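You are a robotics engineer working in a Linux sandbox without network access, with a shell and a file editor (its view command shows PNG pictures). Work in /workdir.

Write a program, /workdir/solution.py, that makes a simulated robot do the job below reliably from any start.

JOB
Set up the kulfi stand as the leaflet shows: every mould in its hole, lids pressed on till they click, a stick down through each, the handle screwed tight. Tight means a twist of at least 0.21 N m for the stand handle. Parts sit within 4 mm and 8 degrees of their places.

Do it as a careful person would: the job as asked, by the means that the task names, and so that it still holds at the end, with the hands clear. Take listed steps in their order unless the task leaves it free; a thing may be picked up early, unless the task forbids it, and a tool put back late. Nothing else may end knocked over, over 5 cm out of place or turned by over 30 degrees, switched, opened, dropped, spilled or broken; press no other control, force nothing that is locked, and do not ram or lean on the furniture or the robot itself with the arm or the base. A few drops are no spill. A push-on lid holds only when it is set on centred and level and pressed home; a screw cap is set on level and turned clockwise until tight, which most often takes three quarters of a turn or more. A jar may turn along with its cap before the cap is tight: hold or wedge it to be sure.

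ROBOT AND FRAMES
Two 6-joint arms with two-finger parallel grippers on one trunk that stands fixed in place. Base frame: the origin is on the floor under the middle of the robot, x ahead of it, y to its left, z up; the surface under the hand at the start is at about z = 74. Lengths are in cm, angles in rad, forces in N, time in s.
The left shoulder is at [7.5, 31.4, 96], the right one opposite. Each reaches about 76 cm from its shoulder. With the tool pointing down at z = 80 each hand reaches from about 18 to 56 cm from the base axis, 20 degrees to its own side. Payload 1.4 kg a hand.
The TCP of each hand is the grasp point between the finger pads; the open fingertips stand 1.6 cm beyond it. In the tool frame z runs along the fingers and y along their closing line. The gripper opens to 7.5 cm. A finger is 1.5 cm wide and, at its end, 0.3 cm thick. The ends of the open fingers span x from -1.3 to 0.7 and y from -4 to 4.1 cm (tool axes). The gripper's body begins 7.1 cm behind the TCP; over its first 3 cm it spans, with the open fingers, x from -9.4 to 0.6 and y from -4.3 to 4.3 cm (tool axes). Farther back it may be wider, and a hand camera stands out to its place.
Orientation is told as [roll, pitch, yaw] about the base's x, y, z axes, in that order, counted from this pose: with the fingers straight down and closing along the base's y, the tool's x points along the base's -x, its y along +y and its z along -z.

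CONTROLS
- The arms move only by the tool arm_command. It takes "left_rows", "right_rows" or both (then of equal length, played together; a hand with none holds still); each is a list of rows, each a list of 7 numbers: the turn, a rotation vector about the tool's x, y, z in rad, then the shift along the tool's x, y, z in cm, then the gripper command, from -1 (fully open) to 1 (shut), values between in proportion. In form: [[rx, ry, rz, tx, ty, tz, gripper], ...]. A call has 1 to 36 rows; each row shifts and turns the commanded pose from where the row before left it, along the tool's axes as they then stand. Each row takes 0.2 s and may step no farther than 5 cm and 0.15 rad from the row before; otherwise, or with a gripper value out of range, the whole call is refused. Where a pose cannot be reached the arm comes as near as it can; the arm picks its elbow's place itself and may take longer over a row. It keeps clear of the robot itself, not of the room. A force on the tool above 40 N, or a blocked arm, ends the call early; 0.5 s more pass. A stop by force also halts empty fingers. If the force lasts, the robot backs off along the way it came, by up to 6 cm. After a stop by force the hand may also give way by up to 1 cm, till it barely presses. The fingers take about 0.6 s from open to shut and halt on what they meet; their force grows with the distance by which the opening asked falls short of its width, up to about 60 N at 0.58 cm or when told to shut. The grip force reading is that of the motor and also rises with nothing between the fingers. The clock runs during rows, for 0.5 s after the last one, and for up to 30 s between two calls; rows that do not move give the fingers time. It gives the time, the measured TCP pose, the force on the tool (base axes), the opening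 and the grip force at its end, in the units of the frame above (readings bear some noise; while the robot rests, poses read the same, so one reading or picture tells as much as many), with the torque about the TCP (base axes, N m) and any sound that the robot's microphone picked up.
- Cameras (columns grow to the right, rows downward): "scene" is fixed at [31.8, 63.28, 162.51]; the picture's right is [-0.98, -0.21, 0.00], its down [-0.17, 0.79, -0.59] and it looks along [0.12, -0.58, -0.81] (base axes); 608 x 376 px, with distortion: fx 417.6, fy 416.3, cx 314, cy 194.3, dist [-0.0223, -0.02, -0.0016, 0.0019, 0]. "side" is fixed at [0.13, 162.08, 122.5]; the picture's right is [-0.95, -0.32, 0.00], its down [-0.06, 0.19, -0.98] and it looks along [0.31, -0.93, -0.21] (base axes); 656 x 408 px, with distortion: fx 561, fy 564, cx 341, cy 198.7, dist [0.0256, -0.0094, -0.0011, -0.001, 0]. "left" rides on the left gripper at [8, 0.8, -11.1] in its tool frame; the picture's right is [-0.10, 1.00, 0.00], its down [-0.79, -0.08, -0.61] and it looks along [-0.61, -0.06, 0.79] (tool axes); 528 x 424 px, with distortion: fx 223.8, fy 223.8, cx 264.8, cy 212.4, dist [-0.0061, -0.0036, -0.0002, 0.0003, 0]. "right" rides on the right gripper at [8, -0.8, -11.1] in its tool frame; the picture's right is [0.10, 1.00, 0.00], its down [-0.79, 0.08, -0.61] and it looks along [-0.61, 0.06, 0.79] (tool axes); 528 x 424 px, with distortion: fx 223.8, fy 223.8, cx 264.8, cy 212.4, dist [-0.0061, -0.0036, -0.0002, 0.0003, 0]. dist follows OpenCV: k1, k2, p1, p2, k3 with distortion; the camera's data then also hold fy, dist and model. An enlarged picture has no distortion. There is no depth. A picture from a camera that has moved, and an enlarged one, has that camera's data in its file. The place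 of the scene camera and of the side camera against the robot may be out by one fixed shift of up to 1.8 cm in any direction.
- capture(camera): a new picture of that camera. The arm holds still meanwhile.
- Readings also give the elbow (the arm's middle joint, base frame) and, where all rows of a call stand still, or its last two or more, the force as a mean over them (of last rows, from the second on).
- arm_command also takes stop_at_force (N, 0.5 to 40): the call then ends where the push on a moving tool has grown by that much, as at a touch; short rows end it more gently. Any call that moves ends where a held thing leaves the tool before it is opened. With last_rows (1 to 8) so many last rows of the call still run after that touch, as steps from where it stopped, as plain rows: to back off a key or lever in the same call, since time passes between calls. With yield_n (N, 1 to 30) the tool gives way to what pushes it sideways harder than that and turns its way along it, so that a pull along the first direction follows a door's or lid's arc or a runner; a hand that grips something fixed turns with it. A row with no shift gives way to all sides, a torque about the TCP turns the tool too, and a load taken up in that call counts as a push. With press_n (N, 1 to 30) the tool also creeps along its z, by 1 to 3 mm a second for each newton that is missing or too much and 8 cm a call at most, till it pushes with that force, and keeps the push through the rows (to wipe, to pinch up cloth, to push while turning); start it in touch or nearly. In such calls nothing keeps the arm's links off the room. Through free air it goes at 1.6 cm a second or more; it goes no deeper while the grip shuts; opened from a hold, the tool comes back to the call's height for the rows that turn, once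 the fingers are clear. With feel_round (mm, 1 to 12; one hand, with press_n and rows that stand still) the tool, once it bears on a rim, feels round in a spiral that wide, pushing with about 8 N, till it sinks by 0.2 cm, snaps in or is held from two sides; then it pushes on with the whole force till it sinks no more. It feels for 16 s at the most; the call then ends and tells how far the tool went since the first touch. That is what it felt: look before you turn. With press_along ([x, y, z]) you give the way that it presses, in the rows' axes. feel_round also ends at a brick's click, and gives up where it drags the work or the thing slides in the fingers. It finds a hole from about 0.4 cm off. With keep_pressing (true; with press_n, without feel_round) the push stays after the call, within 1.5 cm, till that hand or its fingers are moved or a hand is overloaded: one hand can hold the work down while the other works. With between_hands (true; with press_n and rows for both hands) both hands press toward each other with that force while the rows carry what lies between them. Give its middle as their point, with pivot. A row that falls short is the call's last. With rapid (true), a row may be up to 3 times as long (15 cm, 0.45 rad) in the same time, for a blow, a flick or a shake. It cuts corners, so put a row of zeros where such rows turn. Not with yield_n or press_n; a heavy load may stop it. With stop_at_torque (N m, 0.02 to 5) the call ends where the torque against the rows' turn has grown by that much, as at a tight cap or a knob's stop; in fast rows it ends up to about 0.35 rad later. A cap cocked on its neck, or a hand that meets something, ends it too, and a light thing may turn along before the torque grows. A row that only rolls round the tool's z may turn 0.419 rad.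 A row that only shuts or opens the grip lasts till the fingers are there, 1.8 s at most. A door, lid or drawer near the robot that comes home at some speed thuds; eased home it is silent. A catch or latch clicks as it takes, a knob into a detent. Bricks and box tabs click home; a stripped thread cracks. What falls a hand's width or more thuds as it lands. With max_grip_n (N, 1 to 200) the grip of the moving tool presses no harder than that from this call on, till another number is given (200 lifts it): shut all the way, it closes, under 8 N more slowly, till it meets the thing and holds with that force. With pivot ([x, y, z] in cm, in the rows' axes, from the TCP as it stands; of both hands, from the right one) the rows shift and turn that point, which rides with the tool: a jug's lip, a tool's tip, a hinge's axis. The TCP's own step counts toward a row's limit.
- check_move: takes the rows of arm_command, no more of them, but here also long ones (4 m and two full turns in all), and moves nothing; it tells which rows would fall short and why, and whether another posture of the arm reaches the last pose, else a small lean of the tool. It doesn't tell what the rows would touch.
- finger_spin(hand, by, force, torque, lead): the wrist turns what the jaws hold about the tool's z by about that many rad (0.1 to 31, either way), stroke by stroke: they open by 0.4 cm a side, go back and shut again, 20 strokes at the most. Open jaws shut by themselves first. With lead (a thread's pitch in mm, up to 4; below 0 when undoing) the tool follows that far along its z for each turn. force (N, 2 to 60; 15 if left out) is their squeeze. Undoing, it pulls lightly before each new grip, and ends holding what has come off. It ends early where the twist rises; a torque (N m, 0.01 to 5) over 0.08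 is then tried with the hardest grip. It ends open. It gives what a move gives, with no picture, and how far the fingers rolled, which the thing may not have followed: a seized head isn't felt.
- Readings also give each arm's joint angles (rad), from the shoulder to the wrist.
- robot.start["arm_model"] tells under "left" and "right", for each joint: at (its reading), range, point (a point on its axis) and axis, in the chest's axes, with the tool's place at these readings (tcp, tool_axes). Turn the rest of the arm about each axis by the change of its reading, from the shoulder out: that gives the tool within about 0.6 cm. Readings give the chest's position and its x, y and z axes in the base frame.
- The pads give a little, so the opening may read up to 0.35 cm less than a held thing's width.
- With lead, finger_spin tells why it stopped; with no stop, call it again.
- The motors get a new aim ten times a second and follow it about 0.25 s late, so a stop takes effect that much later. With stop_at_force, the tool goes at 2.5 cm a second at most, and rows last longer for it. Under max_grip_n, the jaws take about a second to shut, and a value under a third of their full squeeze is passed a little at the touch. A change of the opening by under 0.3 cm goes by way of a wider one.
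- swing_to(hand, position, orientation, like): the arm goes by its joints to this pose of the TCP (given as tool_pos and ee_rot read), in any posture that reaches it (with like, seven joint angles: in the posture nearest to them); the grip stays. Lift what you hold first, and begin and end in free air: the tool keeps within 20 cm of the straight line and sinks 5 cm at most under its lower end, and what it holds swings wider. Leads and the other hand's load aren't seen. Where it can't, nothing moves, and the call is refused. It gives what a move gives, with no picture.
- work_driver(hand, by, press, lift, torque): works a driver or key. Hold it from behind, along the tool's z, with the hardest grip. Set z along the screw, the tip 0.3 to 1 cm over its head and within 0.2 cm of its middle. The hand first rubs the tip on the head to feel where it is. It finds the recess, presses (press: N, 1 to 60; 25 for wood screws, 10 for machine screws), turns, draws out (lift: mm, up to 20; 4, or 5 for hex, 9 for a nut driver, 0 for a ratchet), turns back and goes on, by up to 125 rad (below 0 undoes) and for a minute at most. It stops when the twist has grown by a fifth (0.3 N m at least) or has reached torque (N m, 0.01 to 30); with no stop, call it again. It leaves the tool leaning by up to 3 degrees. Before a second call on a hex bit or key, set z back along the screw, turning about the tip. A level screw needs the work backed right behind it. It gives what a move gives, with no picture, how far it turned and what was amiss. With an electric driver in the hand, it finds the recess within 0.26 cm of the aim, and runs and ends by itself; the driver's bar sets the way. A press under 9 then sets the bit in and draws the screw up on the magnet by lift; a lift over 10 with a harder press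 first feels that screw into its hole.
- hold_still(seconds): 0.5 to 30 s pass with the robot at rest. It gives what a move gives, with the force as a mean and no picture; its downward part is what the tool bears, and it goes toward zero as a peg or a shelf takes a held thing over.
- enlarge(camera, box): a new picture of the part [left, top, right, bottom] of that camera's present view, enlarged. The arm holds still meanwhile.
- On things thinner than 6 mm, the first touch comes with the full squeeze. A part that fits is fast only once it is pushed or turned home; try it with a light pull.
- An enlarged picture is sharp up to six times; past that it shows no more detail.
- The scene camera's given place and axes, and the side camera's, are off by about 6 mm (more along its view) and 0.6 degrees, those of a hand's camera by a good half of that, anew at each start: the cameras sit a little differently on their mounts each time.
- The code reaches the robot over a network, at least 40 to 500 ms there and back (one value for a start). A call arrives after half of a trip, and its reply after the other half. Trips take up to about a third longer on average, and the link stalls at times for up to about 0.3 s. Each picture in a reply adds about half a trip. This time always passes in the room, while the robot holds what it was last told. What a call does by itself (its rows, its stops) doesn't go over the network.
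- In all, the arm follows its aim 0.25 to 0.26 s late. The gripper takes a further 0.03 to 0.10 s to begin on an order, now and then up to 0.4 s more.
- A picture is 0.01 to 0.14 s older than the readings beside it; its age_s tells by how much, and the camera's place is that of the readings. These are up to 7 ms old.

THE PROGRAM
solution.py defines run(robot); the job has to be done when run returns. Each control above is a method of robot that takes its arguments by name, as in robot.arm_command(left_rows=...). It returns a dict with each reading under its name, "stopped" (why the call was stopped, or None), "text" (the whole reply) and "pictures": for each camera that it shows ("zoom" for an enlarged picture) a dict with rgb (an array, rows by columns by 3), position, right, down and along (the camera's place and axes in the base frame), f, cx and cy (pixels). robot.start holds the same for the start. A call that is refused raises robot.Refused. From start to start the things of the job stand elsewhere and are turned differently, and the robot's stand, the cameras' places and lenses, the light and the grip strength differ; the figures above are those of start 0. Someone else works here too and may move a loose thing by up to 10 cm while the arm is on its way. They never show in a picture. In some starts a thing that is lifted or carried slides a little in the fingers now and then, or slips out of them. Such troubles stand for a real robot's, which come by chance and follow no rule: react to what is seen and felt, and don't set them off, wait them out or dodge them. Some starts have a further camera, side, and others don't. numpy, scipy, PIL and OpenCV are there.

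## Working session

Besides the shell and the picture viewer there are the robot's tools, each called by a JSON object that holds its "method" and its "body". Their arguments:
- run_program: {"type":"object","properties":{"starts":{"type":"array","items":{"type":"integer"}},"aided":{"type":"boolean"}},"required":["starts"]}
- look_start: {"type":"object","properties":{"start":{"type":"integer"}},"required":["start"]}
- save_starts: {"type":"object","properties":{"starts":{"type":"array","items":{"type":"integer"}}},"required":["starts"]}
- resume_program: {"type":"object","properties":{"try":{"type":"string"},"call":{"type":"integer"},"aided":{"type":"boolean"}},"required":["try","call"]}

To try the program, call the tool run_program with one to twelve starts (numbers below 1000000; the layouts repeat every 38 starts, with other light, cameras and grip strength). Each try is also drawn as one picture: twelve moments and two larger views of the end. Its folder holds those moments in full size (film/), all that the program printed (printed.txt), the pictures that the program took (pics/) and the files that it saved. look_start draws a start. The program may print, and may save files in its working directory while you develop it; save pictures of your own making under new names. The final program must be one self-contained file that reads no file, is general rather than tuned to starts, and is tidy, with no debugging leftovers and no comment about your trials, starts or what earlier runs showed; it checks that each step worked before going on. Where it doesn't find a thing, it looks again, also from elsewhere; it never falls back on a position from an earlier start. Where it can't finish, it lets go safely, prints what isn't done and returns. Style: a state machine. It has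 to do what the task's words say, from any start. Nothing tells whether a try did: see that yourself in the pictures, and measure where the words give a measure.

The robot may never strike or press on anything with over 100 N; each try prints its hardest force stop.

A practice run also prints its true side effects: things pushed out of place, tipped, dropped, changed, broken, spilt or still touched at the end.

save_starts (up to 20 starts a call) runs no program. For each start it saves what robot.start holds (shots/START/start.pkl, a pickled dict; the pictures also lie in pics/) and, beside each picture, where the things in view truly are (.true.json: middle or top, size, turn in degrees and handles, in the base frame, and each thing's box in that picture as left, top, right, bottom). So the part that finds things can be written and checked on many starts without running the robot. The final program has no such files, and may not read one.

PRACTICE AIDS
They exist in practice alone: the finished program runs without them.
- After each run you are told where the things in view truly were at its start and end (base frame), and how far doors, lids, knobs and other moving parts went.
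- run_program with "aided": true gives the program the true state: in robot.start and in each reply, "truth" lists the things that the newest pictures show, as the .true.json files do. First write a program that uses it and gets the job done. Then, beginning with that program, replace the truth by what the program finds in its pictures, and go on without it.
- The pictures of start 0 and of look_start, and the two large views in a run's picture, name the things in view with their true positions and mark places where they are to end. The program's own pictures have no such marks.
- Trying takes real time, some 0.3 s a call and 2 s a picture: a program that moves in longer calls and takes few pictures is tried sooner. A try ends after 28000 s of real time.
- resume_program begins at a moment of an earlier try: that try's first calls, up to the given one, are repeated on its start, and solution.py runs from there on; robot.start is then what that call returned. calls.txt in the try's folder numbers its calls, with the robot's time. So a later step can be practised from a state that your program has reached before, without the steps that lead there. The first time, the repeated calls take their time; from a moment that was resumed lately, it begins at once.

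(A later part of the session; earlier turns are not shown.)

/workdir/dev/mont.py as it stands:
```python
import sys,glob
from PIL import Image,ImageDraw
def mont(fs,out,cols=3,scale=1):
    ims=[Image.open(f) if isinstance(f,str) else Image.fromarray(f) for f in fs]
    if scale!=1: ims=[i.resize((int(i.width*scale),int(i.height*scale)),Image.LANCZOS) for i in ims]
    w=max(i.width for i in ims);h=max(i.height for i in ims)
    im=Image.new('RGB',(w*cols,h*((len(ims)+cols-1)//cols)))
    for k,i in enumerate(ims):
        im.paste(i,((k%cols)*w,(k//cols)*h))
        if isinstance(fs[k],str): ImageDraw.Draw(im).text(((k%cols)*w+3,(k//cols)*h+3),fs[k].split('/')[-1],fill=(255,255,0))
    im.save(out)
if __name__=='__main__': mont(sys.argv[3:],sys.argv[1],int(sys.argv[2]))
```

View /tmp/a.png

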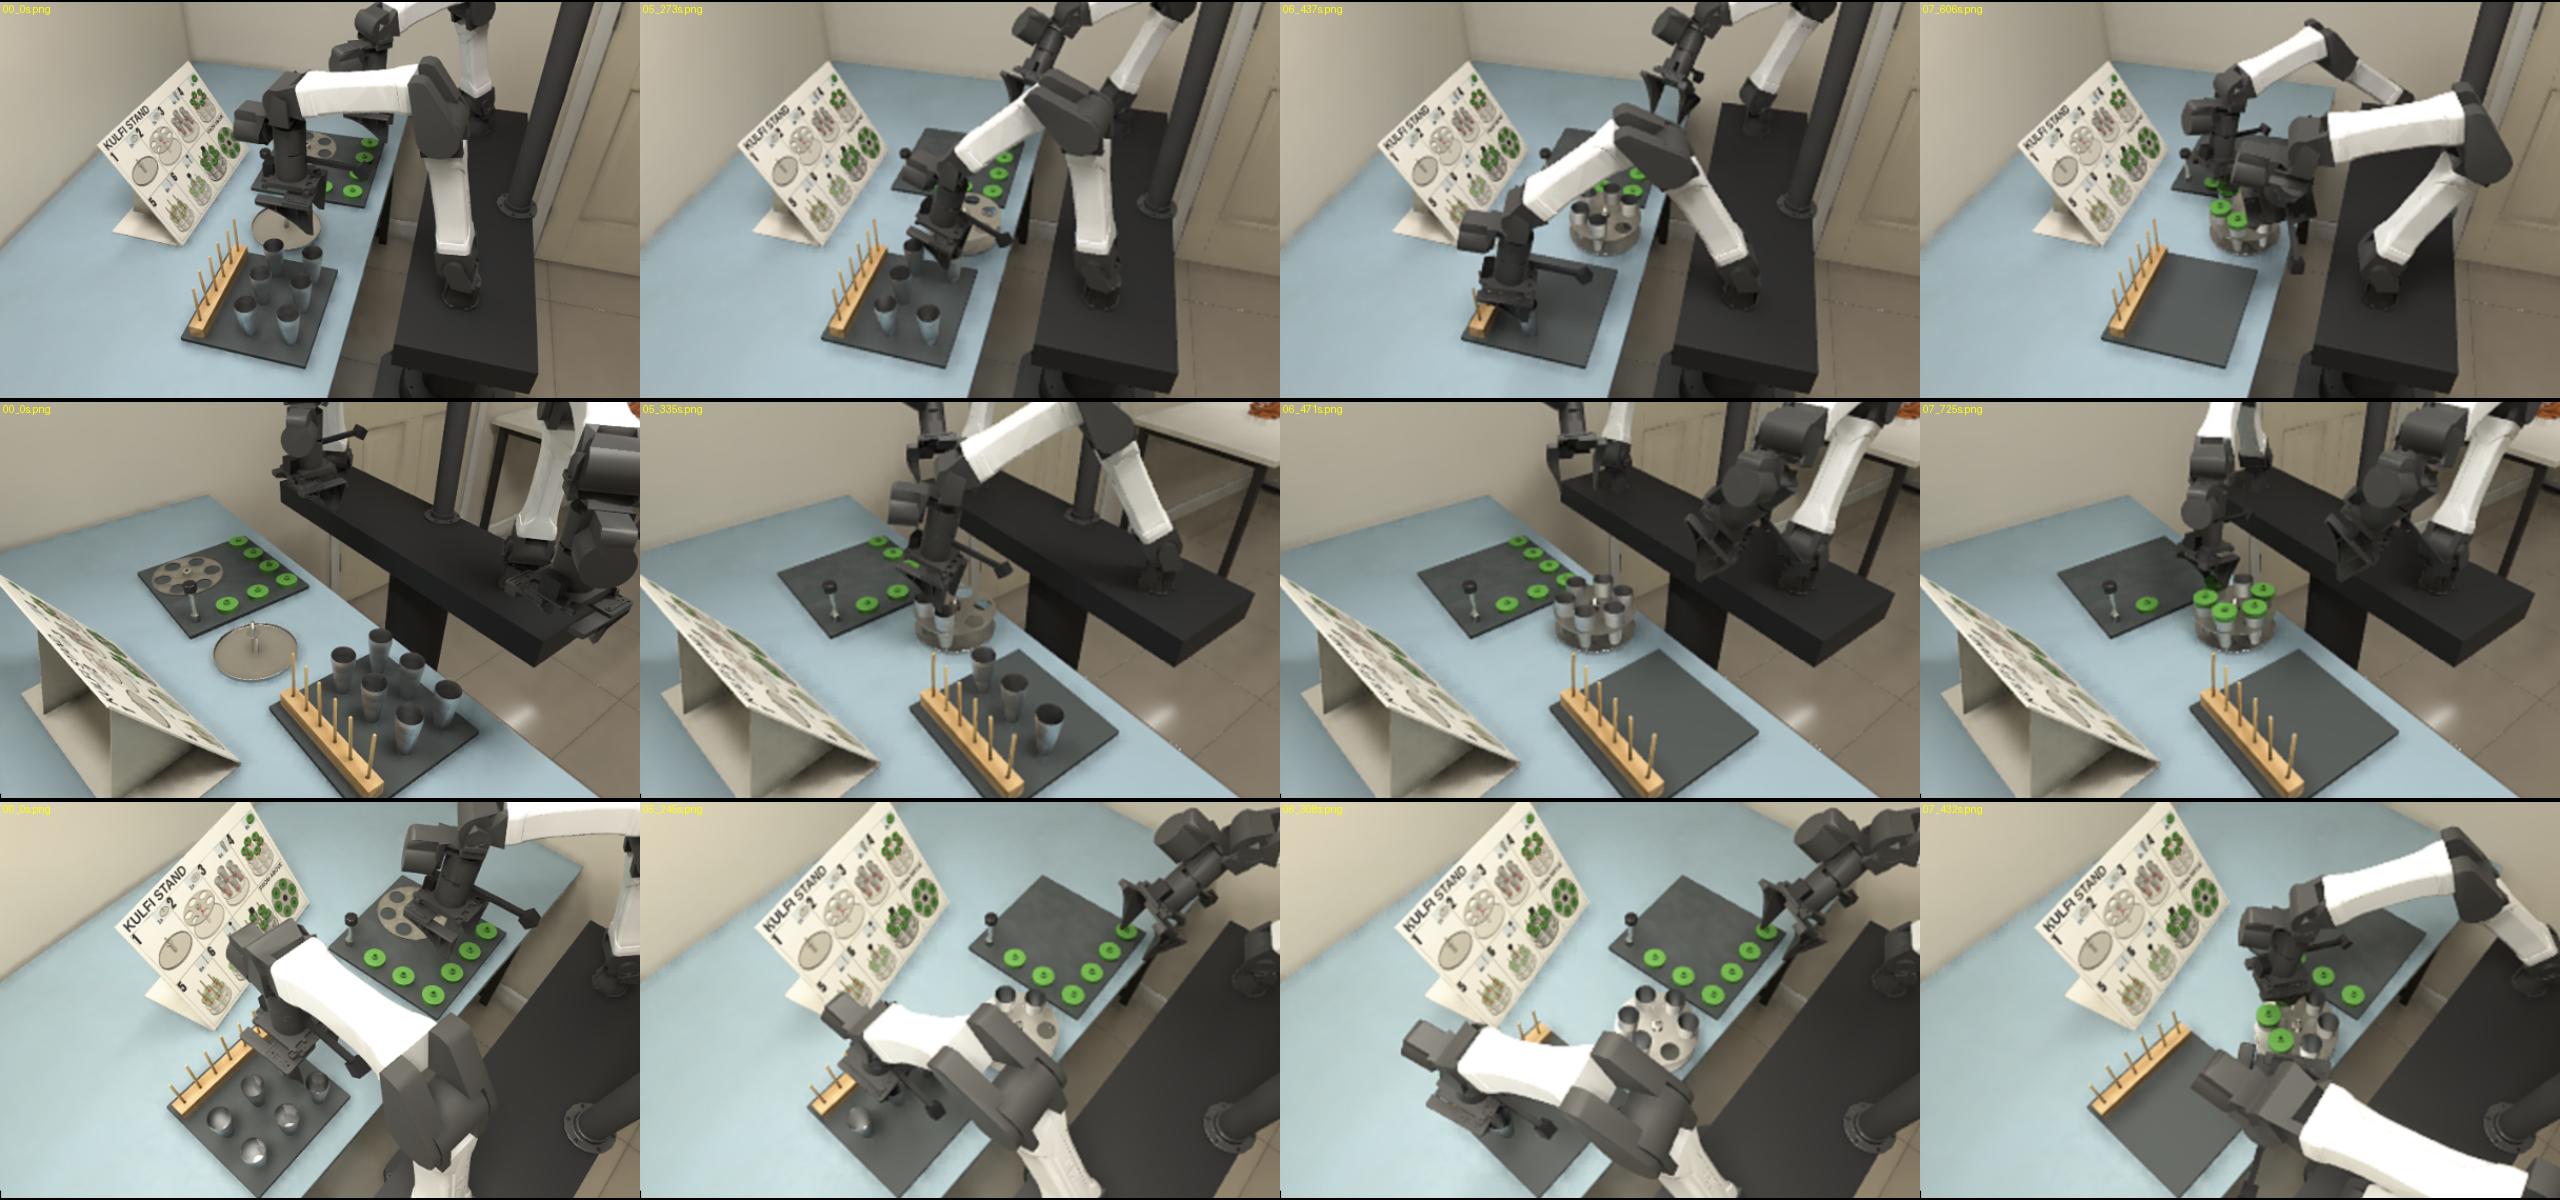

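{"method": "run_program", "body": {"starts": [93,94,95,96,97,98,99,100,101,102,103,104]}}

```text
start 93: the program ran to its end; ended at 1152 s after 700 calls; force stops 0; side effects: none; picture: runs/032_start93/film.png
truly, at the start (base frame, cm): kulfi stand middle [53.4, 7.7, 78.1], turned -91.0 degrees; holder plate middle [53.7, -27.6, 76.0], turned -72.0 degrees; kulfi mould middle [36.5, 40.2, 79.6], turned -90.0 degrees; kulfi mould middle [36.5, 32.0, 79.6], turned -90.0 degrees; kulfi mould middle [36.5, 23.8, 79.6], turned -90.0 degrees; kulfi mould middle [45.0, 40.2, 79.6], turned -90.0 degrees; kulfi mould middle [45.0, 32.0, 79.6], turned -90.0 degrees; kulfi mould middle [45.0, 23.8, 79.6], turned -90.0 degrees; bamboo stick middle [54.3, 42.2, 81.7], turned -90.0 degrees; bamboo stick middle [54.7, 38.0, 81.7], turned -90.0 degrees; bamboo stick middle [54.5, 34.0, 81.7], turned -90.0 degrees; bamboo stick middle [54.5, 30.0, 81.7], turned -90.0 degrees; bamboo stick middle [54.3, 26.0, 81.7], turned -90.0 degrees; bamboo stick middle [54.3, 22.2, 81.7], turned -90.0 degrees; mould lid middle [35.2, -11.0, 76.2], turned -86.0 degrees; mould lid middle [35.7, -18.8, 76.2], turned -86.0 degrees
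truly, at the end (base frame, cm): kulfi stand middle [38.9, 5.0, 78.1], turned -90.0 degrees; holder plate middle [38.9, 5.0, 80.0], turned -24.0 degrees; kulfi mould middle [43.9, 8.4, 78.7], turned 24.0 degrees; kulfi mould middle [44.4, 2.5, 78.7], turned -128.0 degrees; kulfi mould middle [39.6, -0.9, 78.7], turned -59.0 degrees; kulfi mould middle [33.4, 7.5, 78.7], turned 148.0 degrees; kulfi mould middle [34.1, 1.4, 78.7], turned -143.0 degrees; kulfi mould middle [38.4, 11.0, 78.7], turned -109.0 degrees; bamboo stick middle [33.4, 7.6, 81.1], turned -143.0 degrees; bamboo stick middle [38.4, 11.0, 81.1], turned -130.0 degrees; bamboo stick middle [34.2, 1.4, 81.1], turned -159.0 degrees; bamboo stick middle [43.9, 8.4, 81.1], turned -119.0 degrees; bamboo stick middle [39.6, -0.9, 81.1], turned -126.0 degrees; bamboo stick middle [44.5, 2.5, 81.1], turned -114.0 degrees; mould lid middle [33.4, 7.5, 83.1], turned -64.0 degrees; mould lid middle [44.4, 2.5, 83.1], turned -45.0 degrees
pick: the plate slipped out of the right hand
aim: the mould slipped out of the left hand
the stand is set up; the handle bore a twist of 0.45 N m

start 94: the program ran to its end; ended at 1270 s after 665 calls; force stops 0; side effects: none; picture: runs/032_start94/film.png
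truly, at the start (base frame, cm): kulfi stand middle [46.1, 8.5, 78.1], turned -92.0 degrees; holder plate middle [55.3, -25.9, 76.0], turned -66.0 degrees; kulfi mould middle [36.6, 40.6, 79.6], turned -89.0 degrees; kulfi mould middle [36.8, 32.4, 79.6], turned -89.0 degrees; kulfi mould middle [37.1, 24.2, 79.6], turned -89.0 degrees; kulfi mould middle [45.1, 40.8, 79.6], turned -89.0 degrees; kulfi mould middle [45.3, 32.6, 79.6], turned -89.0 degrees; kulfi mould middle [45.6, 24.4, 79.6], turned -89.0 degrees; bamboo stick middle [54.4, 43.0, 81.7], turned -89.0 degrees; bamboo stick middle [54.9, 38.8, 81.7], turned -89.0 degrees; bamboo stick middle [54.8, 34.8, 81.7], turned -89.0 degrees; bamboo stick middle [54.9, 30.8, 81.7], turned -89.0 degrees; bamboo stick middle [54.8, 26.8, 81.7], turned -89.0 degrees; bamboo stick middle [54.9, 23.0, 81.7], turned -89.0 degrees; mould lid middle [35.1, -11.4, 76.2], turned -80.0 degrees; mould lid middle [36.4, -19.1, 76.2], turned -80.0 degrees
truly, at the end (base frame, cm): kulfi stand middle [38.8, 5.3, 78.1], turned -95.0 degrees; holder plate middle [38.8, 5.3, 80.0], turned -25.0 degrees; kulfi mould middle [43.7, 8.7, 78.7], turned -167.0 degrees; kulfi mould middle [44.3, 2.6, 78.7], turned -135.0 degrees; kulfi mould middle [39.4, -0.7, 78.7], turned -64.0 degrees; kulfi mould middle [33.4, 7.8, 78.7], turned 141.0 degrees; kulfi mould middle [33.9, 1.8, 78.7], turned -144.0 degrees; kulfi mould middle [38.4, 11.3, 78.7], turned -118.0 degrees; bamboo stick middle [33.3, 7.8, 81.1], turned -149.0 degrees; bamboo stick middle [38.3, 11.3, 81.1], turned -140.0 degrees; bamboo stick middle [33.9, 1.7, 81.1], turned -147.0 degrees; bamboo stick middle [43.7, 8.6, 81.1], turned -124.0 degrees; bamboo stick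 middle [39.5, -0.7, 81.1], turned -130.0 degrees; bamboo stick middle [44.3, 2.6, 81.1], turned -117.0 degrees; mould lid middle [33.4, 7.8, 83.1], turned -61.0 degrees; mould lid middle [38.4, 11.3, 83.1], turned -100.0 degrees
the stand is set up; the handle bore a twist of 0.47 N m

start 95: the program ran to its end; ended at 1134 s after 640 calls; force stops 0; side effects: none; picture: runs/032_start95/film.png
truly, at the start (base frame, cm): kulfi stand middle [50.5, 7.7, 78.1], turned -87.0 degrees; holder plate middle [52.2, -25.2, 76.0], turned -74.0 degrees; kulfi mould middle [36.5, 40.2, 79.6], turned -90.0 degrees; kulfi mould middle [36.5, 32.0, 79.6], turned -90.0 degrees; kulfi mould middle [36.5, 23.8, 79.6], turned -90.0 degrees; kulfi mould middle [45.0, 40.2, 79.6], turned -90.0 degrees; kulfi mould middle [45.0, 32.0, 79.6], turned -90.0 degrees; kulfi mould middle [45.0, 23.8, 79.6], turned -90.0 degrees; bamboo stick middle [54.3, 42.2, 81.7], turned -90.0 degrees; bamboo stick middle [54.7, 38.0, 81.7], turned -90.0 degrees; bamboo stick middle [54.5, 34.0, 81.7], turned -90.0 degrees; bamboo stick middle [54.5, 30.0, 81.7], turned -90.0 degrees; bamboo stick middle [54.3, 26.0, 81.7], turned -90.0 degrees; bamboo stick middle [54.3, 22.2, 81.7], turned -90.0 degrees; mould lid middle [34.1, -8.2, 76.2], turned -88.0 degrees; mould lid middle [34.4, -16.0, 76.2], turned -88.0 degrees
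truly, at the end (base frame, cm): kulfi stand middle [37.7, 6.5, 78.1], turned -86.0 degrees; holder plate middle [37.7, 6.5, 80.0], turned -24.0 degrees; kulfi mould middle [42.6, 10.0, 78.7], turned -165.0 degrees; kulfi mould middle [43.2, 4.0, 78.7], turned -128.0 degrees; kulfi mould middle [38.3, 0.5, 78.7], turned -60.0 degrees; kulfi mould middle [32.2, 9.0, 78.7], turned 149.0 degrees; kulfi mould middle [33.0, 3.0, 78.7], turned -137.0 degrees; kulfi mould middle [37.2, 12.5, 78.7], turned -109.0 degrees; bamboo stick middle [32.2, 9.0, 81.1], turned -140.0 degrees; bamboo stick middle [37.2, 12.5, 81.1], turned -128.0 degrees; bamboo stick middle [32.9, 2.9, 81.1], turned -140.0 degrees; bamboo stick middle [42.6, 9.9, 81.1], turned -90.0 degrees; bamboo stick middle [38.3, 0.5, 81.1], turned -126.0 degrees; bamboo stick middle [43.3, 4.0, 81.1], turned -93.0 degrees; mould lid middle [32.2, 9.0, 83.1], turned -69.0 degrees; mould lid middle [43.2, 4.0, 83.1], turned -51.0 degrees
the stand is set up; the handle bore a twist of 0.46 N m

start 96: the program ran to its end; ended at 959 s after 640 calls; force stops 0; side effects: none; picture: runs/032_start96/film.png
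truly, at the start (base frame, cm): kulfi stand middle [46.2, 7.9, 78.1], turned -96.0 degrees; holder plate middle [51.5, -27.3, 76.0], turned -84.0 degrees; kulfi mould middle [36.5, 40.2, 79.6], turned -90.0 degrees; kulfi mould middle [36.5, 32.0, 79.6], turned -90.0 degrees; kulfi mould middle [36.5, 23.8, 79.6], turned -90.0 degrees; kulfi mould middle [45.0, 40.2, 79.6], turned -90.0 degrees; kulfi mould middle [45.0, 32.0, 79.6], turned -90.0 degrees; kulfi mould middle [45.0, 23.8, 79.6], turned -90.0 degrees; bamboo stick middle [54.3, 42.2, 81.7], turned -90.0 degrees; bamboo stick middle [54.7, 38.0, 81.7], turned -90.0 degrees; bamboo stick middle [54.5, 34.0, 81.7], turned -90.0 degrees; bamboo stick middle [54.5, 30.0, 81.7], turned -90.0 degrees; bamboo stick middle [54.3, 26.0, 81.7], turned -90.0 degrees; bamboo stick middle [54.3, 22.2, 81.7], turned -90.0 degrees; mould lid middle [36.4, -7.4, 76.2], turned -98.0 degrees; mould lid middle [35.4, -15.1, 76.2], turned -98.0 degrees
truly, at the end (base frame, cm): kulfi stand middle [40.0, 7.7, 78.1], turned -96.0 degrees; holder plate middle [40.1, 7.7, 80.0], turned -37.0 degrees; kulfi mould middle [39.3, 1.8, 78.7], turned -100.0 degrees; kulfi mould middle [44.8, 4.0, 78.7], turned -127.0 degrees; kulfi mould middle [45.6, 9.9, 78.7], turned -155.0 degrees; kulfi mould middle [35.3, 11.4, 78.7], turned 133.0 degrees; kulfi mould middle [40.9, 13.6, 78.7], turned -119.0 degrees; kulfi mould middle [34.5, 5.3, 78.7], turned -119.0 degrees; bamboo stick middle [35.4, 11.4, 81.1], turned -138.0 degrees; bamboo stick middle [34.5, 5.2, 81.1], turned -142.0 degrees; bamboo stick middle [40.9, 13.5, 81.1], turned -122.0 degrees; bamboo stick middle [39.3, 1.7, 81.1], turned -131.0 degrees; bamboo stick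 middle [45.7, 9.9, 81.1], turned -112.0 degrees; bamboo stick middle [44.8, 4.0, 81.1], turned -114.0 degrees; mould lid middle [35.3, 11.4, 83.1], turned -89.0 degrees; mould lid middle [44.8, 4.0, 83.1], turned -72.0 degrees
insert: the lid has caught on something
the stand is set up; the handle bore a twist of 0.55 N m

start 97: the program ran to its end; ended at 978 s after 646 calls; force stops 0; side effects: none; picture: runs/032_start97/film.png
truly, at the start (base frame, cm): kulfi stand middle [49.1, 7.0, 78.1], turned -82.0 degrees; holder plate middle [50.3, -28.6, 76.0], turned -75.0 degrees; kulfi mould middle [36.0, 41.1, 79.6], turned -93.0 degrees; kulfi mould middle [35.5, 33.0, 79.6], turned -93.0 degrees; kulfi mould middle [35.0, 24.8, 79.6], turned -93.0 degrees; kulfi mould middle [44.5, 40.7, 79.6], turned -93.0 degrees; kulfi mould middle [44.0, 32.5, 79.6], turned -93.0 degrees; kulfi mould middle [43.5, 24.3, 79.6], turned -93.0 degrees; bamboo stick middle [53.9, 42.1, 81.7], turned -93.0 degrees; bamboo stick middle [54.0, 37.9, 81.7], turned -93.0 degrees; bamboo stick middle [53.6, 33.9, 81.7], turned -93.0 degrees; bamboo stick middle [53.4, 29.9, 81.7], turned -93.0 degrees; bamboo stick middle [53.0, 25.9, 81.7], turned -93.0 degrees; bamboo stick middle [52.7, 22.1, 81.7], turned -93.0 degrees; mould lid middle [32.4, -11.3, 76.2], turned -89.0 degrees; mould lid middle [32.6, -19.1, 76.2], turned -89.0 degrees
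truly, at the end (base frame, cm): kulfi stand middle [37.5, 5.8, 78.1], turned -81.0 degrees; holder plate middle [37.6, 5.8, 80.0], turned -27.0 degrees; kulfi mould middle [42.6, 9.0, 78.7], turned 176.0 degrees; kulfi mould middle [37.9, -0.2, 78.7], turned -85.0 degrees; kulfi mould middle [42.9, 3.0, 78.7], turned -121.0 degrees; kulfi mould middle [32.2, 8.5, 78.7], turned 140.0 degrees; kulfi mould middle [37.3, 11.7, 78.7], turned -129.0 degrees; kulfi mould middle [32.5, 2.5, 78.7], turned -132.0 degrees; bamboo stick middle [32.1, 8.5, 81.1], turned -148.0 degrees; bamboo stick middle [37.3, 11.7, 81.1], turned -134.0 degrees; bamboo stick middle [32.5, 2.4, 81.1], turned -147.0 degrees; bamboo stick middle [42.7, 9.0, 81.1], turned -125.0 degrees; bamboo stick middle [37.9, -0.3, 81.1], turned -133.0 degrees; bamboo stick middle [42.9, 2.9, 81.1], turned -121.0 degrees; mould lid middle [32.2, 8.5, 83.1], turned -67.0 degrees; mould lid middle [42.9, 3.0, 83.1], turned -49.0 degrees
the stand is set up; the handle bore a twist of 0.60 N m

start 98: the program ran to its end; ended at 1019 s after 658 calls; force stops 0; side effects: none; picture: runs/032_start98/film.png
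truly, at the start (base frame, cm): kulfi stand middle [49.8, 7.7, 78.1], turned -91.0 degrees; holder plate middle [50.1, -27.1, 76.0], turned -76.0 degrees; kulfi mould middle [34.1, 40.7, 79.6], turned -94.0 degrees; kulfi mould middle [33.6, 32.6, 79.6], turned -94.0 degrees; kulfi mould middle [33.1, 24.4, 79.6], turned -94.0 degrees; kulfi mould middle [42.6, 40.2, 79.6], turned -94.0 degrees; kulfi mould middle [42.1, 32.0, 79.6], turned -94.0 degrees; kulfi mould middle [41.6, 23.8, 79.6], turned -94.0 degrees; bamboo stick middle [52.0, 41.6, 81.7], turned -94.0 degrees; bamboo stick middle [52.1, 37.5, 81.7], turned -94.0 degrees; bamboo stick middle [51.7, 33.4, 81.7], turned -94.0 degrees; bamboo stick middle [51.6, 29.4, 81.7], turned -94.0 degrees; bamboo stick middle [51.0, 25.4, 81.7], turned -94.0 degrees; bamboo stick middle [50.8, 21.6, 81.7], turned -94.0 degrees; mould lid middle [32.8, -9.2, 76.2], turned -90.0 degrees; mould lid middle [32.7, -17.0, 76.2], turned -90.0 degrees
truly, at the end (base frame, cm): kulfi stand middle [36.8, 6.9, 78.1], turned -92.0 degrees; holder plate middle [36.8, 6.8, 80.0], turned -29.0 degrees; kulfi mould middle [41.9, 9.8, 78.7], turned 176.0 degrees; kulfi mould middle [36.9, 0.9, 78.7], turned -82.0 degrees; kulfi mould middle [42.0, 3.9, 78.7], turned -116.0 degrees; kulfi mould middle [31.4, 9.7, 78.7], turned 133.0 degrees; kulfi mould middle [36.6, 12.8, 78.7], turned -127.0 degrees; kulfi mould middle [31.6, 3.6, 78.7], turned -130.0 degrees; bamboo stick middle [31.4, 9.7, 81.1], turned -146.0 degrees; bamboo stick middle [36.6, 12.8, 81.1], turned -133.0 degrees; bamboo stick middle [31.5, 3.6, 81.1], turned -145.0 degrees; bamboo stick middle [41.9, 9.7, 81.1], turned -121.0 degrees; bamboo stick middle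 [37.0, 0.8, 81.1], turned -131.0 degrees; bamboo stick middle [42.1, 3.8, 81.1], turned -116.0 degrees; mould lid middle [31.4, 9.7, 83.1], turned -70.0 degrees; mould lid middle [42.0, 3.9, 83.1], turned -51.0 degrees
aim: the right hand cannot reach [41.8  9.8 86.7]
the stand is set up; the handle bore a twist of 0.46 N m

start 99: the program ran to its end; ended at 1184 s after 679 calls; force stops 0; side effects: none; picture: runs/032_start99/film.png
truly, at the start (base frame, cm): kulfi stand middle [50.3, 5.3, 78.1], turned -96.0 degrees; holder plate middle [53.8, -28.4, 76.0], turned -80.0 degrees; kulfi mould middle [36.5, 40.2, 79.6], turned -90.0 degrees; kulfi mould middle [36.5, 32.0, 79.6], turned -90.0 degrees; kulfi mould middle [36.5, 23.8, 79.6], turned -90.0 degrees; kulfi mould middle [45.0, 40.2, 79.6], turned -90.0 degrees; kulfi mould middle [45.0, 32.0, 79.6], turned -90.0 degrees; kulfi mould middle [45.0, 23.8, 79.6], turned -90.0 degrees; bamboo stick middle [54.3, 42.2, 81.7], turned -90.0 degrees; bamboo stick middle [54.7, 38.0, 81.7], turned -90.0 degrees; bamboo stick middle [54.5, 34.0, 81.7], turned -90.0 degrees; bamboo stick middle [54.5, 30.0, 81.7], turned -90.0 degrees; bamboo stick middle [54.3, 26.0, 81.7], turned -90.0 degrees; bamboo stick middle [54.3, 22.2, 81.7], turned -90.0 degrees; mould lid middle [37.4, -9.7, 76.2], turned -94.0 degrees; mould lid middle [36.9, -17.4, 76.2], turned -94.0 degrees
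truly, at the end (base frame, cm): kulfi stand middle [39.4, 6.5, 78.1], turned -96.0 degrees; holder plate middle [39.4, 6.5, 80.0], turned -31.0 degrees; kulfi mould middle [44.8, 9.4, 78.7], turned 176.0 degrees; kulfi mould middle [44.6, 3.4, 78.7], turned -127.0 degrees; kulfi mould middle [39.4, 0.6, 78.7], turned -68.0 degrees; kulfi mould middle [34.3, 9.6, 78.7], turned 142.0 degrees; kulfi mould middle [34.2, 3.6, 78.7], turned -133.0 degrees; kulfi mould middle [39.6, 12.6, 78.7], turned -106.0 degrees; bamboo stick middle [34.3, 9.6, 81.1], turned -138.0 degrees; bamboo stick middle [39.6, 12.5, 81.1], turned -128.0 degrees; bamboo stick middle [34.3, 3.6, 81.1], turned -137.0 degrees; bamboo stick middle [44.8, 9.3, 81.1], turned -117.0 degrees; bamboo stick middle [39.4, 0.5, 81.1], turned -125.0 degrees; bamboo stick middle [44.6, 3.3, 81.1], turned -111.0 degrees; mould lid middle [34.3, 9.6, 83.1], turned -60.0 degrees; mould lid middle [44.6, 3.4, 83.1], turned -63.0 degrees
the stand is set up; the handle bore a twist of 0.50 N m

start 100: the program ran to its end; ended at 1167 s after 642 calls; force stops 0; side effects: none; picture: runs/032_start100/film.png
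truly, at the start (base frame, cm): kulfi stand middle [48.6, 6.5, 78.1], turned -85.0 degrees; holder plate middle [52.0, -26.9, 76.0], turned -72.0 degrees; kulfi mould middle [35.0, 39.8, 79.6], turned -87.0 degrees; kulfi mould middle [35.3, 31.6, 79.6], turned -87.0 degrees; kulfi mould middle [35.7, 23.4, 79.6], turned -87.0 degrees; kulfi mould middle [43.4, 40.2, 79.6], turned -87.0 degrees; kulfi mould middle [43.8, 32.0, 79.6], turned -87.0 degrees; kulfi mould middle [44.2, 23.8, 79.6], turned -87.0 degrees; bamboo stick middle [52.7, 42.6, 81.7], turned -87.0 degrees; bamboo stick middle [53.1, 38.4, 81.7], turned -87.0 degrees; bamboo stick middle [53.2, 34.4, 81.7], turned -87.0 degrees; bamboo stick middle [53.4, 30.5, 81.7], turned -87.0 degrees; bamboo stick middle [53.6, 26.5, 81.7], turned -87.0 degrees; bamboo stick middle [53.6, 22.6, 81.7], turned -87.0 degrees; mould lid middle [33.2, -10.6, 76.2], turned -86.0 degrees; mould lid middle [33.8, -18.4, 76.2], turned -86.0 degrees
truly, at the end (base frame, cm): kulfi stand middle [37.0, 4.5, 78.1], turned -81.0 degrees; holder plate middle [37.1, 4.5, 80.0], turned -22.0 degrees; kulfi mould middle [41.8, 8.3, 78.7], turned -171.0 degrees; kulfi mould middle [42.6, 2.3, 78.7], turned -123.0 degrees; kulfi mould middle [37.9, -1.5, 78.7], turned -56.0 degrees; kulfi mould middle [31.4, 6.7, 78.7], turned 151.0 degrees; kulfi mould middle [32.4, 0.9, 78.7], turned -134.0 degrees; kulfi mould middle [36.1, 10.5, 78.7], turned -106.0 degrees; bamboo stick middle [31.4, 6.8, 81.1], turned -135.0 degrees; bamboo stick middle [36.1, 10.5, 81.1], turned -128.0 degrees; bamboo stick middle [32.4, 0.8, 81.1], turned -135.0 degrees; bamboo stick middle [41.7, 8.4, 81.1], turned -114.0 degrees; bamboo stick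 middle [38.0, -1.5, 81.1], turned -122.0 degrees; bamboo stick middle [42.7, 2.3, 81.1], turned -109.0 degrees; mould lid middle [31.4, 6.7, 83.1], turned -61.0 degrees; mould lid middle [42.6, 2.3, 83.1], turned -42.0 degrees
the stand is set up; the handle bore a twist of 0.46 N m

start 101: the program ran to its end; ended at 1083 s after 616 calls; force stops 0; side effects: none; picture: runs/032_start101/film.png
truly, at the start (base frame, cm): kulfi stand middle [49.7, 2.7, 78.1], turned -89.0 degrees; holder plate middle [56.3, -29.3, 76.0], turned -75.0 degrees; kulfi mould middle [36.5, 40.2, 79.6], turned -90.0 degrees; kulfi mould middle [36.5, 32.0, 79.6], turned -90.0 degrees; kulfi mould middle [36.5, 23.8, 79.6], turned -90.0 degrees; kulfi mould middle [45.0, 40.2, 79.6], turned -90.0 degrees; kulfi mould middle [45.0, 32.0, 79.6], turned -90.0 degrees; kulfi mould middle [45.0, 23.8, 79.6], turned -90.0 degrees; bamboo stick middle [54.3, 42.2, 81.7], turned -90.0 degrees; bamboo stick middle [54.7, 38.0, 81.7], turned -90.0 degrees; bamboo stick middle [54.5, 34.0, 81.7], turned -90.0 degrees; bamboo stick middle [54.5, 30.0, 81.7], turned -90.0 degrees; bamboo stick middle [54.3, 26.0, 81.7], turned -90.0 degrees; bamboo stick middle [54.3, 22.2, 81.7], turned -90.0 degrees; mould lid middle [38.7, -11.7, 76.2], turned -89.0 degrees; mould lid middle [38.7, -19.5, 76.2], turned -89.0 degrees
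truly, at the end (base frame, cm): kulfi stand middle [39.0, 4.9, 78.1], turned -85.0 degrees; holder plate middle [39.0, 4.9, 80.0], turned -23.0 degrees; kulfi mould middle [43.8, 8.5, 78.7], turned -174.0 degrees; kulfi mould middle [44.6, 2.6, 78.7], turned -126.0 degrees; kulfi mould middle [39.7, -1.1, 78.7], turned -56.0 degrees; kulfi mould middle [33.6, 7.3, 78.7], turned 150.0 degrees; kulfi mould middle [34.3, 1.3, 78.7], turned -135.0 degrees; kulfi mould middle [38.4, 10.9, 78.7], turned -108.0 degrees; bamboo stick middle [33.6, 7.3, 81.1], turned -139.0 degrees; bamboo stick middle [38.4, 10.8, 81.1], turned -128.0 degrees; bamboo stick middle [34.4, 1.3, 81.1], turned -137.0 degrees; bamboo stick middle [43.9, 8.5, 81.1], turned -116.0 degrees; bamboo stick middle [39.8, -1.1, 81.1], turned -124.0 degrees; bamboo stick middle [44.7, 2.6, 81.1], turned -111.0 degrees; mould lid middle [33.6, 7.3, 83.1], turned -61.0 degrees; mould lid middle [44.6, 2.6, 83.1], turned -43.0 degrees
the stand is set up; the handle bore a twist of 0.53 N m

start 102: the program ran to its end; ended at 1189 s after 653 calls; force stops 0; side effects: none; picture: runs/032_start102/film.png
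truly, at the start (base frame, cm): kulfi stand middle [48.7, 7.4, 78.1], turned -93.0 degrees; holder plate middle [53.4, -27.7, 76.0], turned -83.0 degrees; kulfi mould middle [36.4, 39.6, 79.6], turned -88.0 degrees; kulfi mould middle [36.7, 31.4, 79.6], turned -88.0 degrees; kulfi mould middle [36.9, 23.2, 79.6], turned -88.0 degrees; kulfi mould middle [44.9, 39.9, 79.6], turned -88.0 degrees; kulfi mould middle [45.2, 31.7, 79.6], turned -88.0 degrees; kulfi mould middle [45.4, 23.5, 79.6], turned -88.0 degrees; bamboo stick middle [54.1, 42.1, 81.7], turned -88.0 degrees; bamboo stick middle [54.6, 38.0, 81.7], turned -88.0 degrees; bamboo stick middle [54.6, 34.0, 81.7], turned -88.0 degrees; bamboo stick middle [54.7, 30.0, 81.7], turned -88.0 degrees; bamboo stick middle [54.7, 26.0, 81.7], turned -88.0 degrees; bamboo stick middle [54.8, 22.1, 81.7], turned -88.0 degrees; mould lid middle [38.2, -8.0, 76.2], turned -97.0 degrees; mould lid middle [37.2, -15.7, 76.2], turned -97.0 degrees
truly, at the end (base frame, cm): kulfi stand middle [41.8, 9.0, 78.1], turned -113.0 degrees; holder plate middle [41.8, 9.0, 80.0], turned -58.0 degrees; kulfi mould middle [38.9, 3.7, 78.7], turned -127.0 degrees; kulfi mould middle [45.0, 3.9, 78.7], turned -146.0 degrees; kulfi mould middle [47.7, 9.2, 78.7], turned -163.0 degrees; kulfi mould middle [38.5, 14.0, 78.7], turned -77.0 degrees; kulfi mould middle [44.6, 14.3, 78.7], turned -138.0 degrees; kulfi mould middle [35.8, 8.8, 78.7], turned -141.0 degrees; bamboo stick middle [38.5, 13.9, 81.1], turned -157.0 degrees; bamboo stick middle [35.8, 8.7, 81.1], turned -161.0 degrees; bamboo stick middle [44.6, 14.2, 81.1], turned -139.0 degrees; bamboo stick middle [39.0, 3.6, 81.1], turned -149.0 degrees; bamboo stick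 middle [47.7, 9.1, 81.1], turned -131.0 degrees; bamboo stick middle [45.1, 3.9, 81.1], turned -132.0 degrees; mould lid middle [38.5, 14.0, 83.1], turned -76.0 degrees; mould lid middle [45.0, 3.9, 83.1], turned -90.0 degrees
insert: the lid has caught on something
the stand is set up; the handle bore a twist of 0.49 N m

start 103: the program ran to its end; ended at 1047 s after 642 calls; force stops 0; side effects: none; picture: runs/032_start103/film.png
truly, at the start (base frame, cm): kulfi stand middle [49.7, 7.5, 78.1], turned -89.0 degrees; holder plate middle [52.2, -27.3, 76.0], turned -84.0 degrees; kulfi mould middle [32.9, 39.5, 79.6], turned -88.0 degrees; kulfi mould middle [33.1, 31.3, 79.6], turned -88.0 degrees; kulfi mould middle [33.4, 23.1, 79.6], turned -88.0 degrees; kulfi mould middle [41.4, 39.7, 79.6], turned -88.0 degrees; kulfi mould middle [41.6, 31.5, 79.6], turned -88.0 degrees; kulfi mould middle [41.9, 23.3, 79.6], turned -88.0 degrees; bamboo stick middle [50.7, 41.9, 81.7], turned -88.0 degrees; bamboo stick middle [51.2, 37.8, 81.7], turned -88.0 degrees; bamboo stick middle [51.1, 33.8, 81.7], turned -88.0 degrees; bamboo stick middle [51.2, 29.8, 81.7], turned -88.0 degrees; bamboo stick middle [51.1, 25.8, 81.7], turned -88.0 degrees; bamboo stick middle [51.2, 22.0, 81.7], turned -88.0 degrees; mould lid middle [37.3, -7.5, 76.2], turned -98.0 degrees; mould lid middle [36.2, -15.2, 76.2], turned -98.0 degrees
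truly, at the end (base frame, cm): kulfi stand middle [36.7, 7.0, 78.1], turned -85.0 degrees; holder plate middle [36.7, 6.9, 80.0], turned -32.0 degrees; kulfi mould middle [42.0, 9.6, 78.7], turned 178.0 degrees; kulfi mould middle [41.8, 3.6, 78.7], turned -123.0 degrees; kulfi mould middle [36.5, 0.9, 78.7], turned -65.0 degrees; kulfi mould middle [31.6, 10.1, 78.7], turned -117.0 degrees; kulfi mould middle [31.4, 4.1, 78.7], turned -134.0 degrees; kulfi mould middle [37.0, 12.8, 78.7], turned -102.0 degrees; bamboo stick middle [31.6, 10.2, 81.1], turned -140.0 degrees; bamboo stick middle [36.9, 12.9, 81.1], turned -125.0 degrees; bamboo stick middle [31.3, 4.1, 81.1], turned -136.0 degrees; bamboo stick middle [42.1, 9.6, 81.1], turned -114.0 degrees; bamboo stick middle [36.6, 0.8, 81.1], turned -122.0 degrees; bamboo stick middle [41.8, 3.7, 81.1], turned -111.0 degrees; mould lid middle [31.6, 10.1, 83.1], turned -52.0 degrees; mould lid middle [41.8, 3.6, 83.1], turned -67.0 degrees
aim: the right hand cannot reach [42.4  9.  86.3]
the stand is set up; the handle bore a twist of 0.55 N m

start 104: the program ran to its end; ended at 1011 s after 659 calls; force stops 0; side effects: none; picture: runs/032_start104/film.png
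truly, at the start (base frame, cm): kulfi stand middle [48.1, 8.6, 78.1], turned -90.0 degrees; holder plate middle [53.9, -25.8, 76.0], turned -70.0 degrees; kulfi mould middle [36.6, 40.5, 79.6], turned -88.0 degrees; kulfi mould middle [36.8, 32.3, 79.6], turned -88.0 degrees; kulfi mould middle [37.1, 24.1, 79.6], turned -88.0 degrees; kulfi mould middle [45.1, 40.7, 79.6], turned -88.0 degrees; kulfi mould middle [45.3, 32.5, 79.6], turned -88.0 degrees; kulfi mould middle [45.6, 24.3, 79.6], turned -88.0 degrees; bamboo stick middle [54.3, 43.0, 81.7], turned -88.0 degrees; bamboo stick middle [54.7, 38.8, 81.7], turned -88.0 degrees; bamboo stick middle [54.8, 34.8, 81.7], turned -88.0 degrees; bamboo stick middle [54.9, 30.8, 81.7], turned -88.0 degrees; bamboo stick middle [54.8, 26.8, 81.7], turned -88.0 degrees; bamboo stick middle [54.9, 23.0, 81.7], turned -88.0 degrees; mould lid middle [34.8, -9.9, 76.2], turned -84.0 degrees; mould lid middle [35.6, -17.6, 76.2], turned -84.0 degrees
truly, at the end (base frame, cm): kulfi stand middle [38.3, 5.8, 78.1], turned -89.0 degrees; holder plate middle [38.3, 5.8, 80.0], turned -26.0 degrees; kulfi mould middle [43.2, 9.1, 78.7], turned -177.0 degrees; kulfi mould middle [43.8, 3.2, 78.7], turned -128.0 degrees; kulfi mould middle [38.8, -0.2, 78.7], turned -60.0 degrees; kulfi mould middle [32.9, 8.4, 78.7], turned 137.0 degrees; kulfi mould middle [33.3, 2.5, 78.7], turned -137.0 degrees; kulfi mould middle [37.9, 11.8, 78.7], turned -107.0 degrees; bamboo stick middle [33.0, 8.4, 81.1], turned -142.0 degrees; bamboo stick middle [37.9, 11.8, 81.1], turned -129.0 degrees; bamboo stick middle [33.3, 2.5, 81.1], turned -139.0 degrees; bamboo stick middle [43.2, 9.1, 81.1], turned -96.0 degrees; bamboo stick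 middle [38.8, -0.3, 81.1], turned -126.0 degrees; bamboo stick middle [43.8, 3.2, 81.1], turned -114.0 degrees; mould lid middle [32.9, 8.4, 83.1], turned -63.0 degrees; mould lid middle [43.8, 3.2, 83.1], turned -45.0 degrees
aim: the right hand cannot reach [42.9  9.4 86.4]
the stand is set up; the handle bore a twist of 0.48 N m
```

```bash
cd /workdir; cmp solution.py /tmp/final_031.py && echo same; for s in $(seq 93 104); do ls runs/032_start$s/pics/*.png | tail -1; done > /tmp/l.txt; python dev/mont.py /tmp/end32.png 4 $(cat /tmp/l.txt); python dev/mont.py /tmp/a.png 4 runs/032_start102/film/{00,09,10,11}_* runs/032_start93/film/{03,04,05,11}_*
```

```text
same
```

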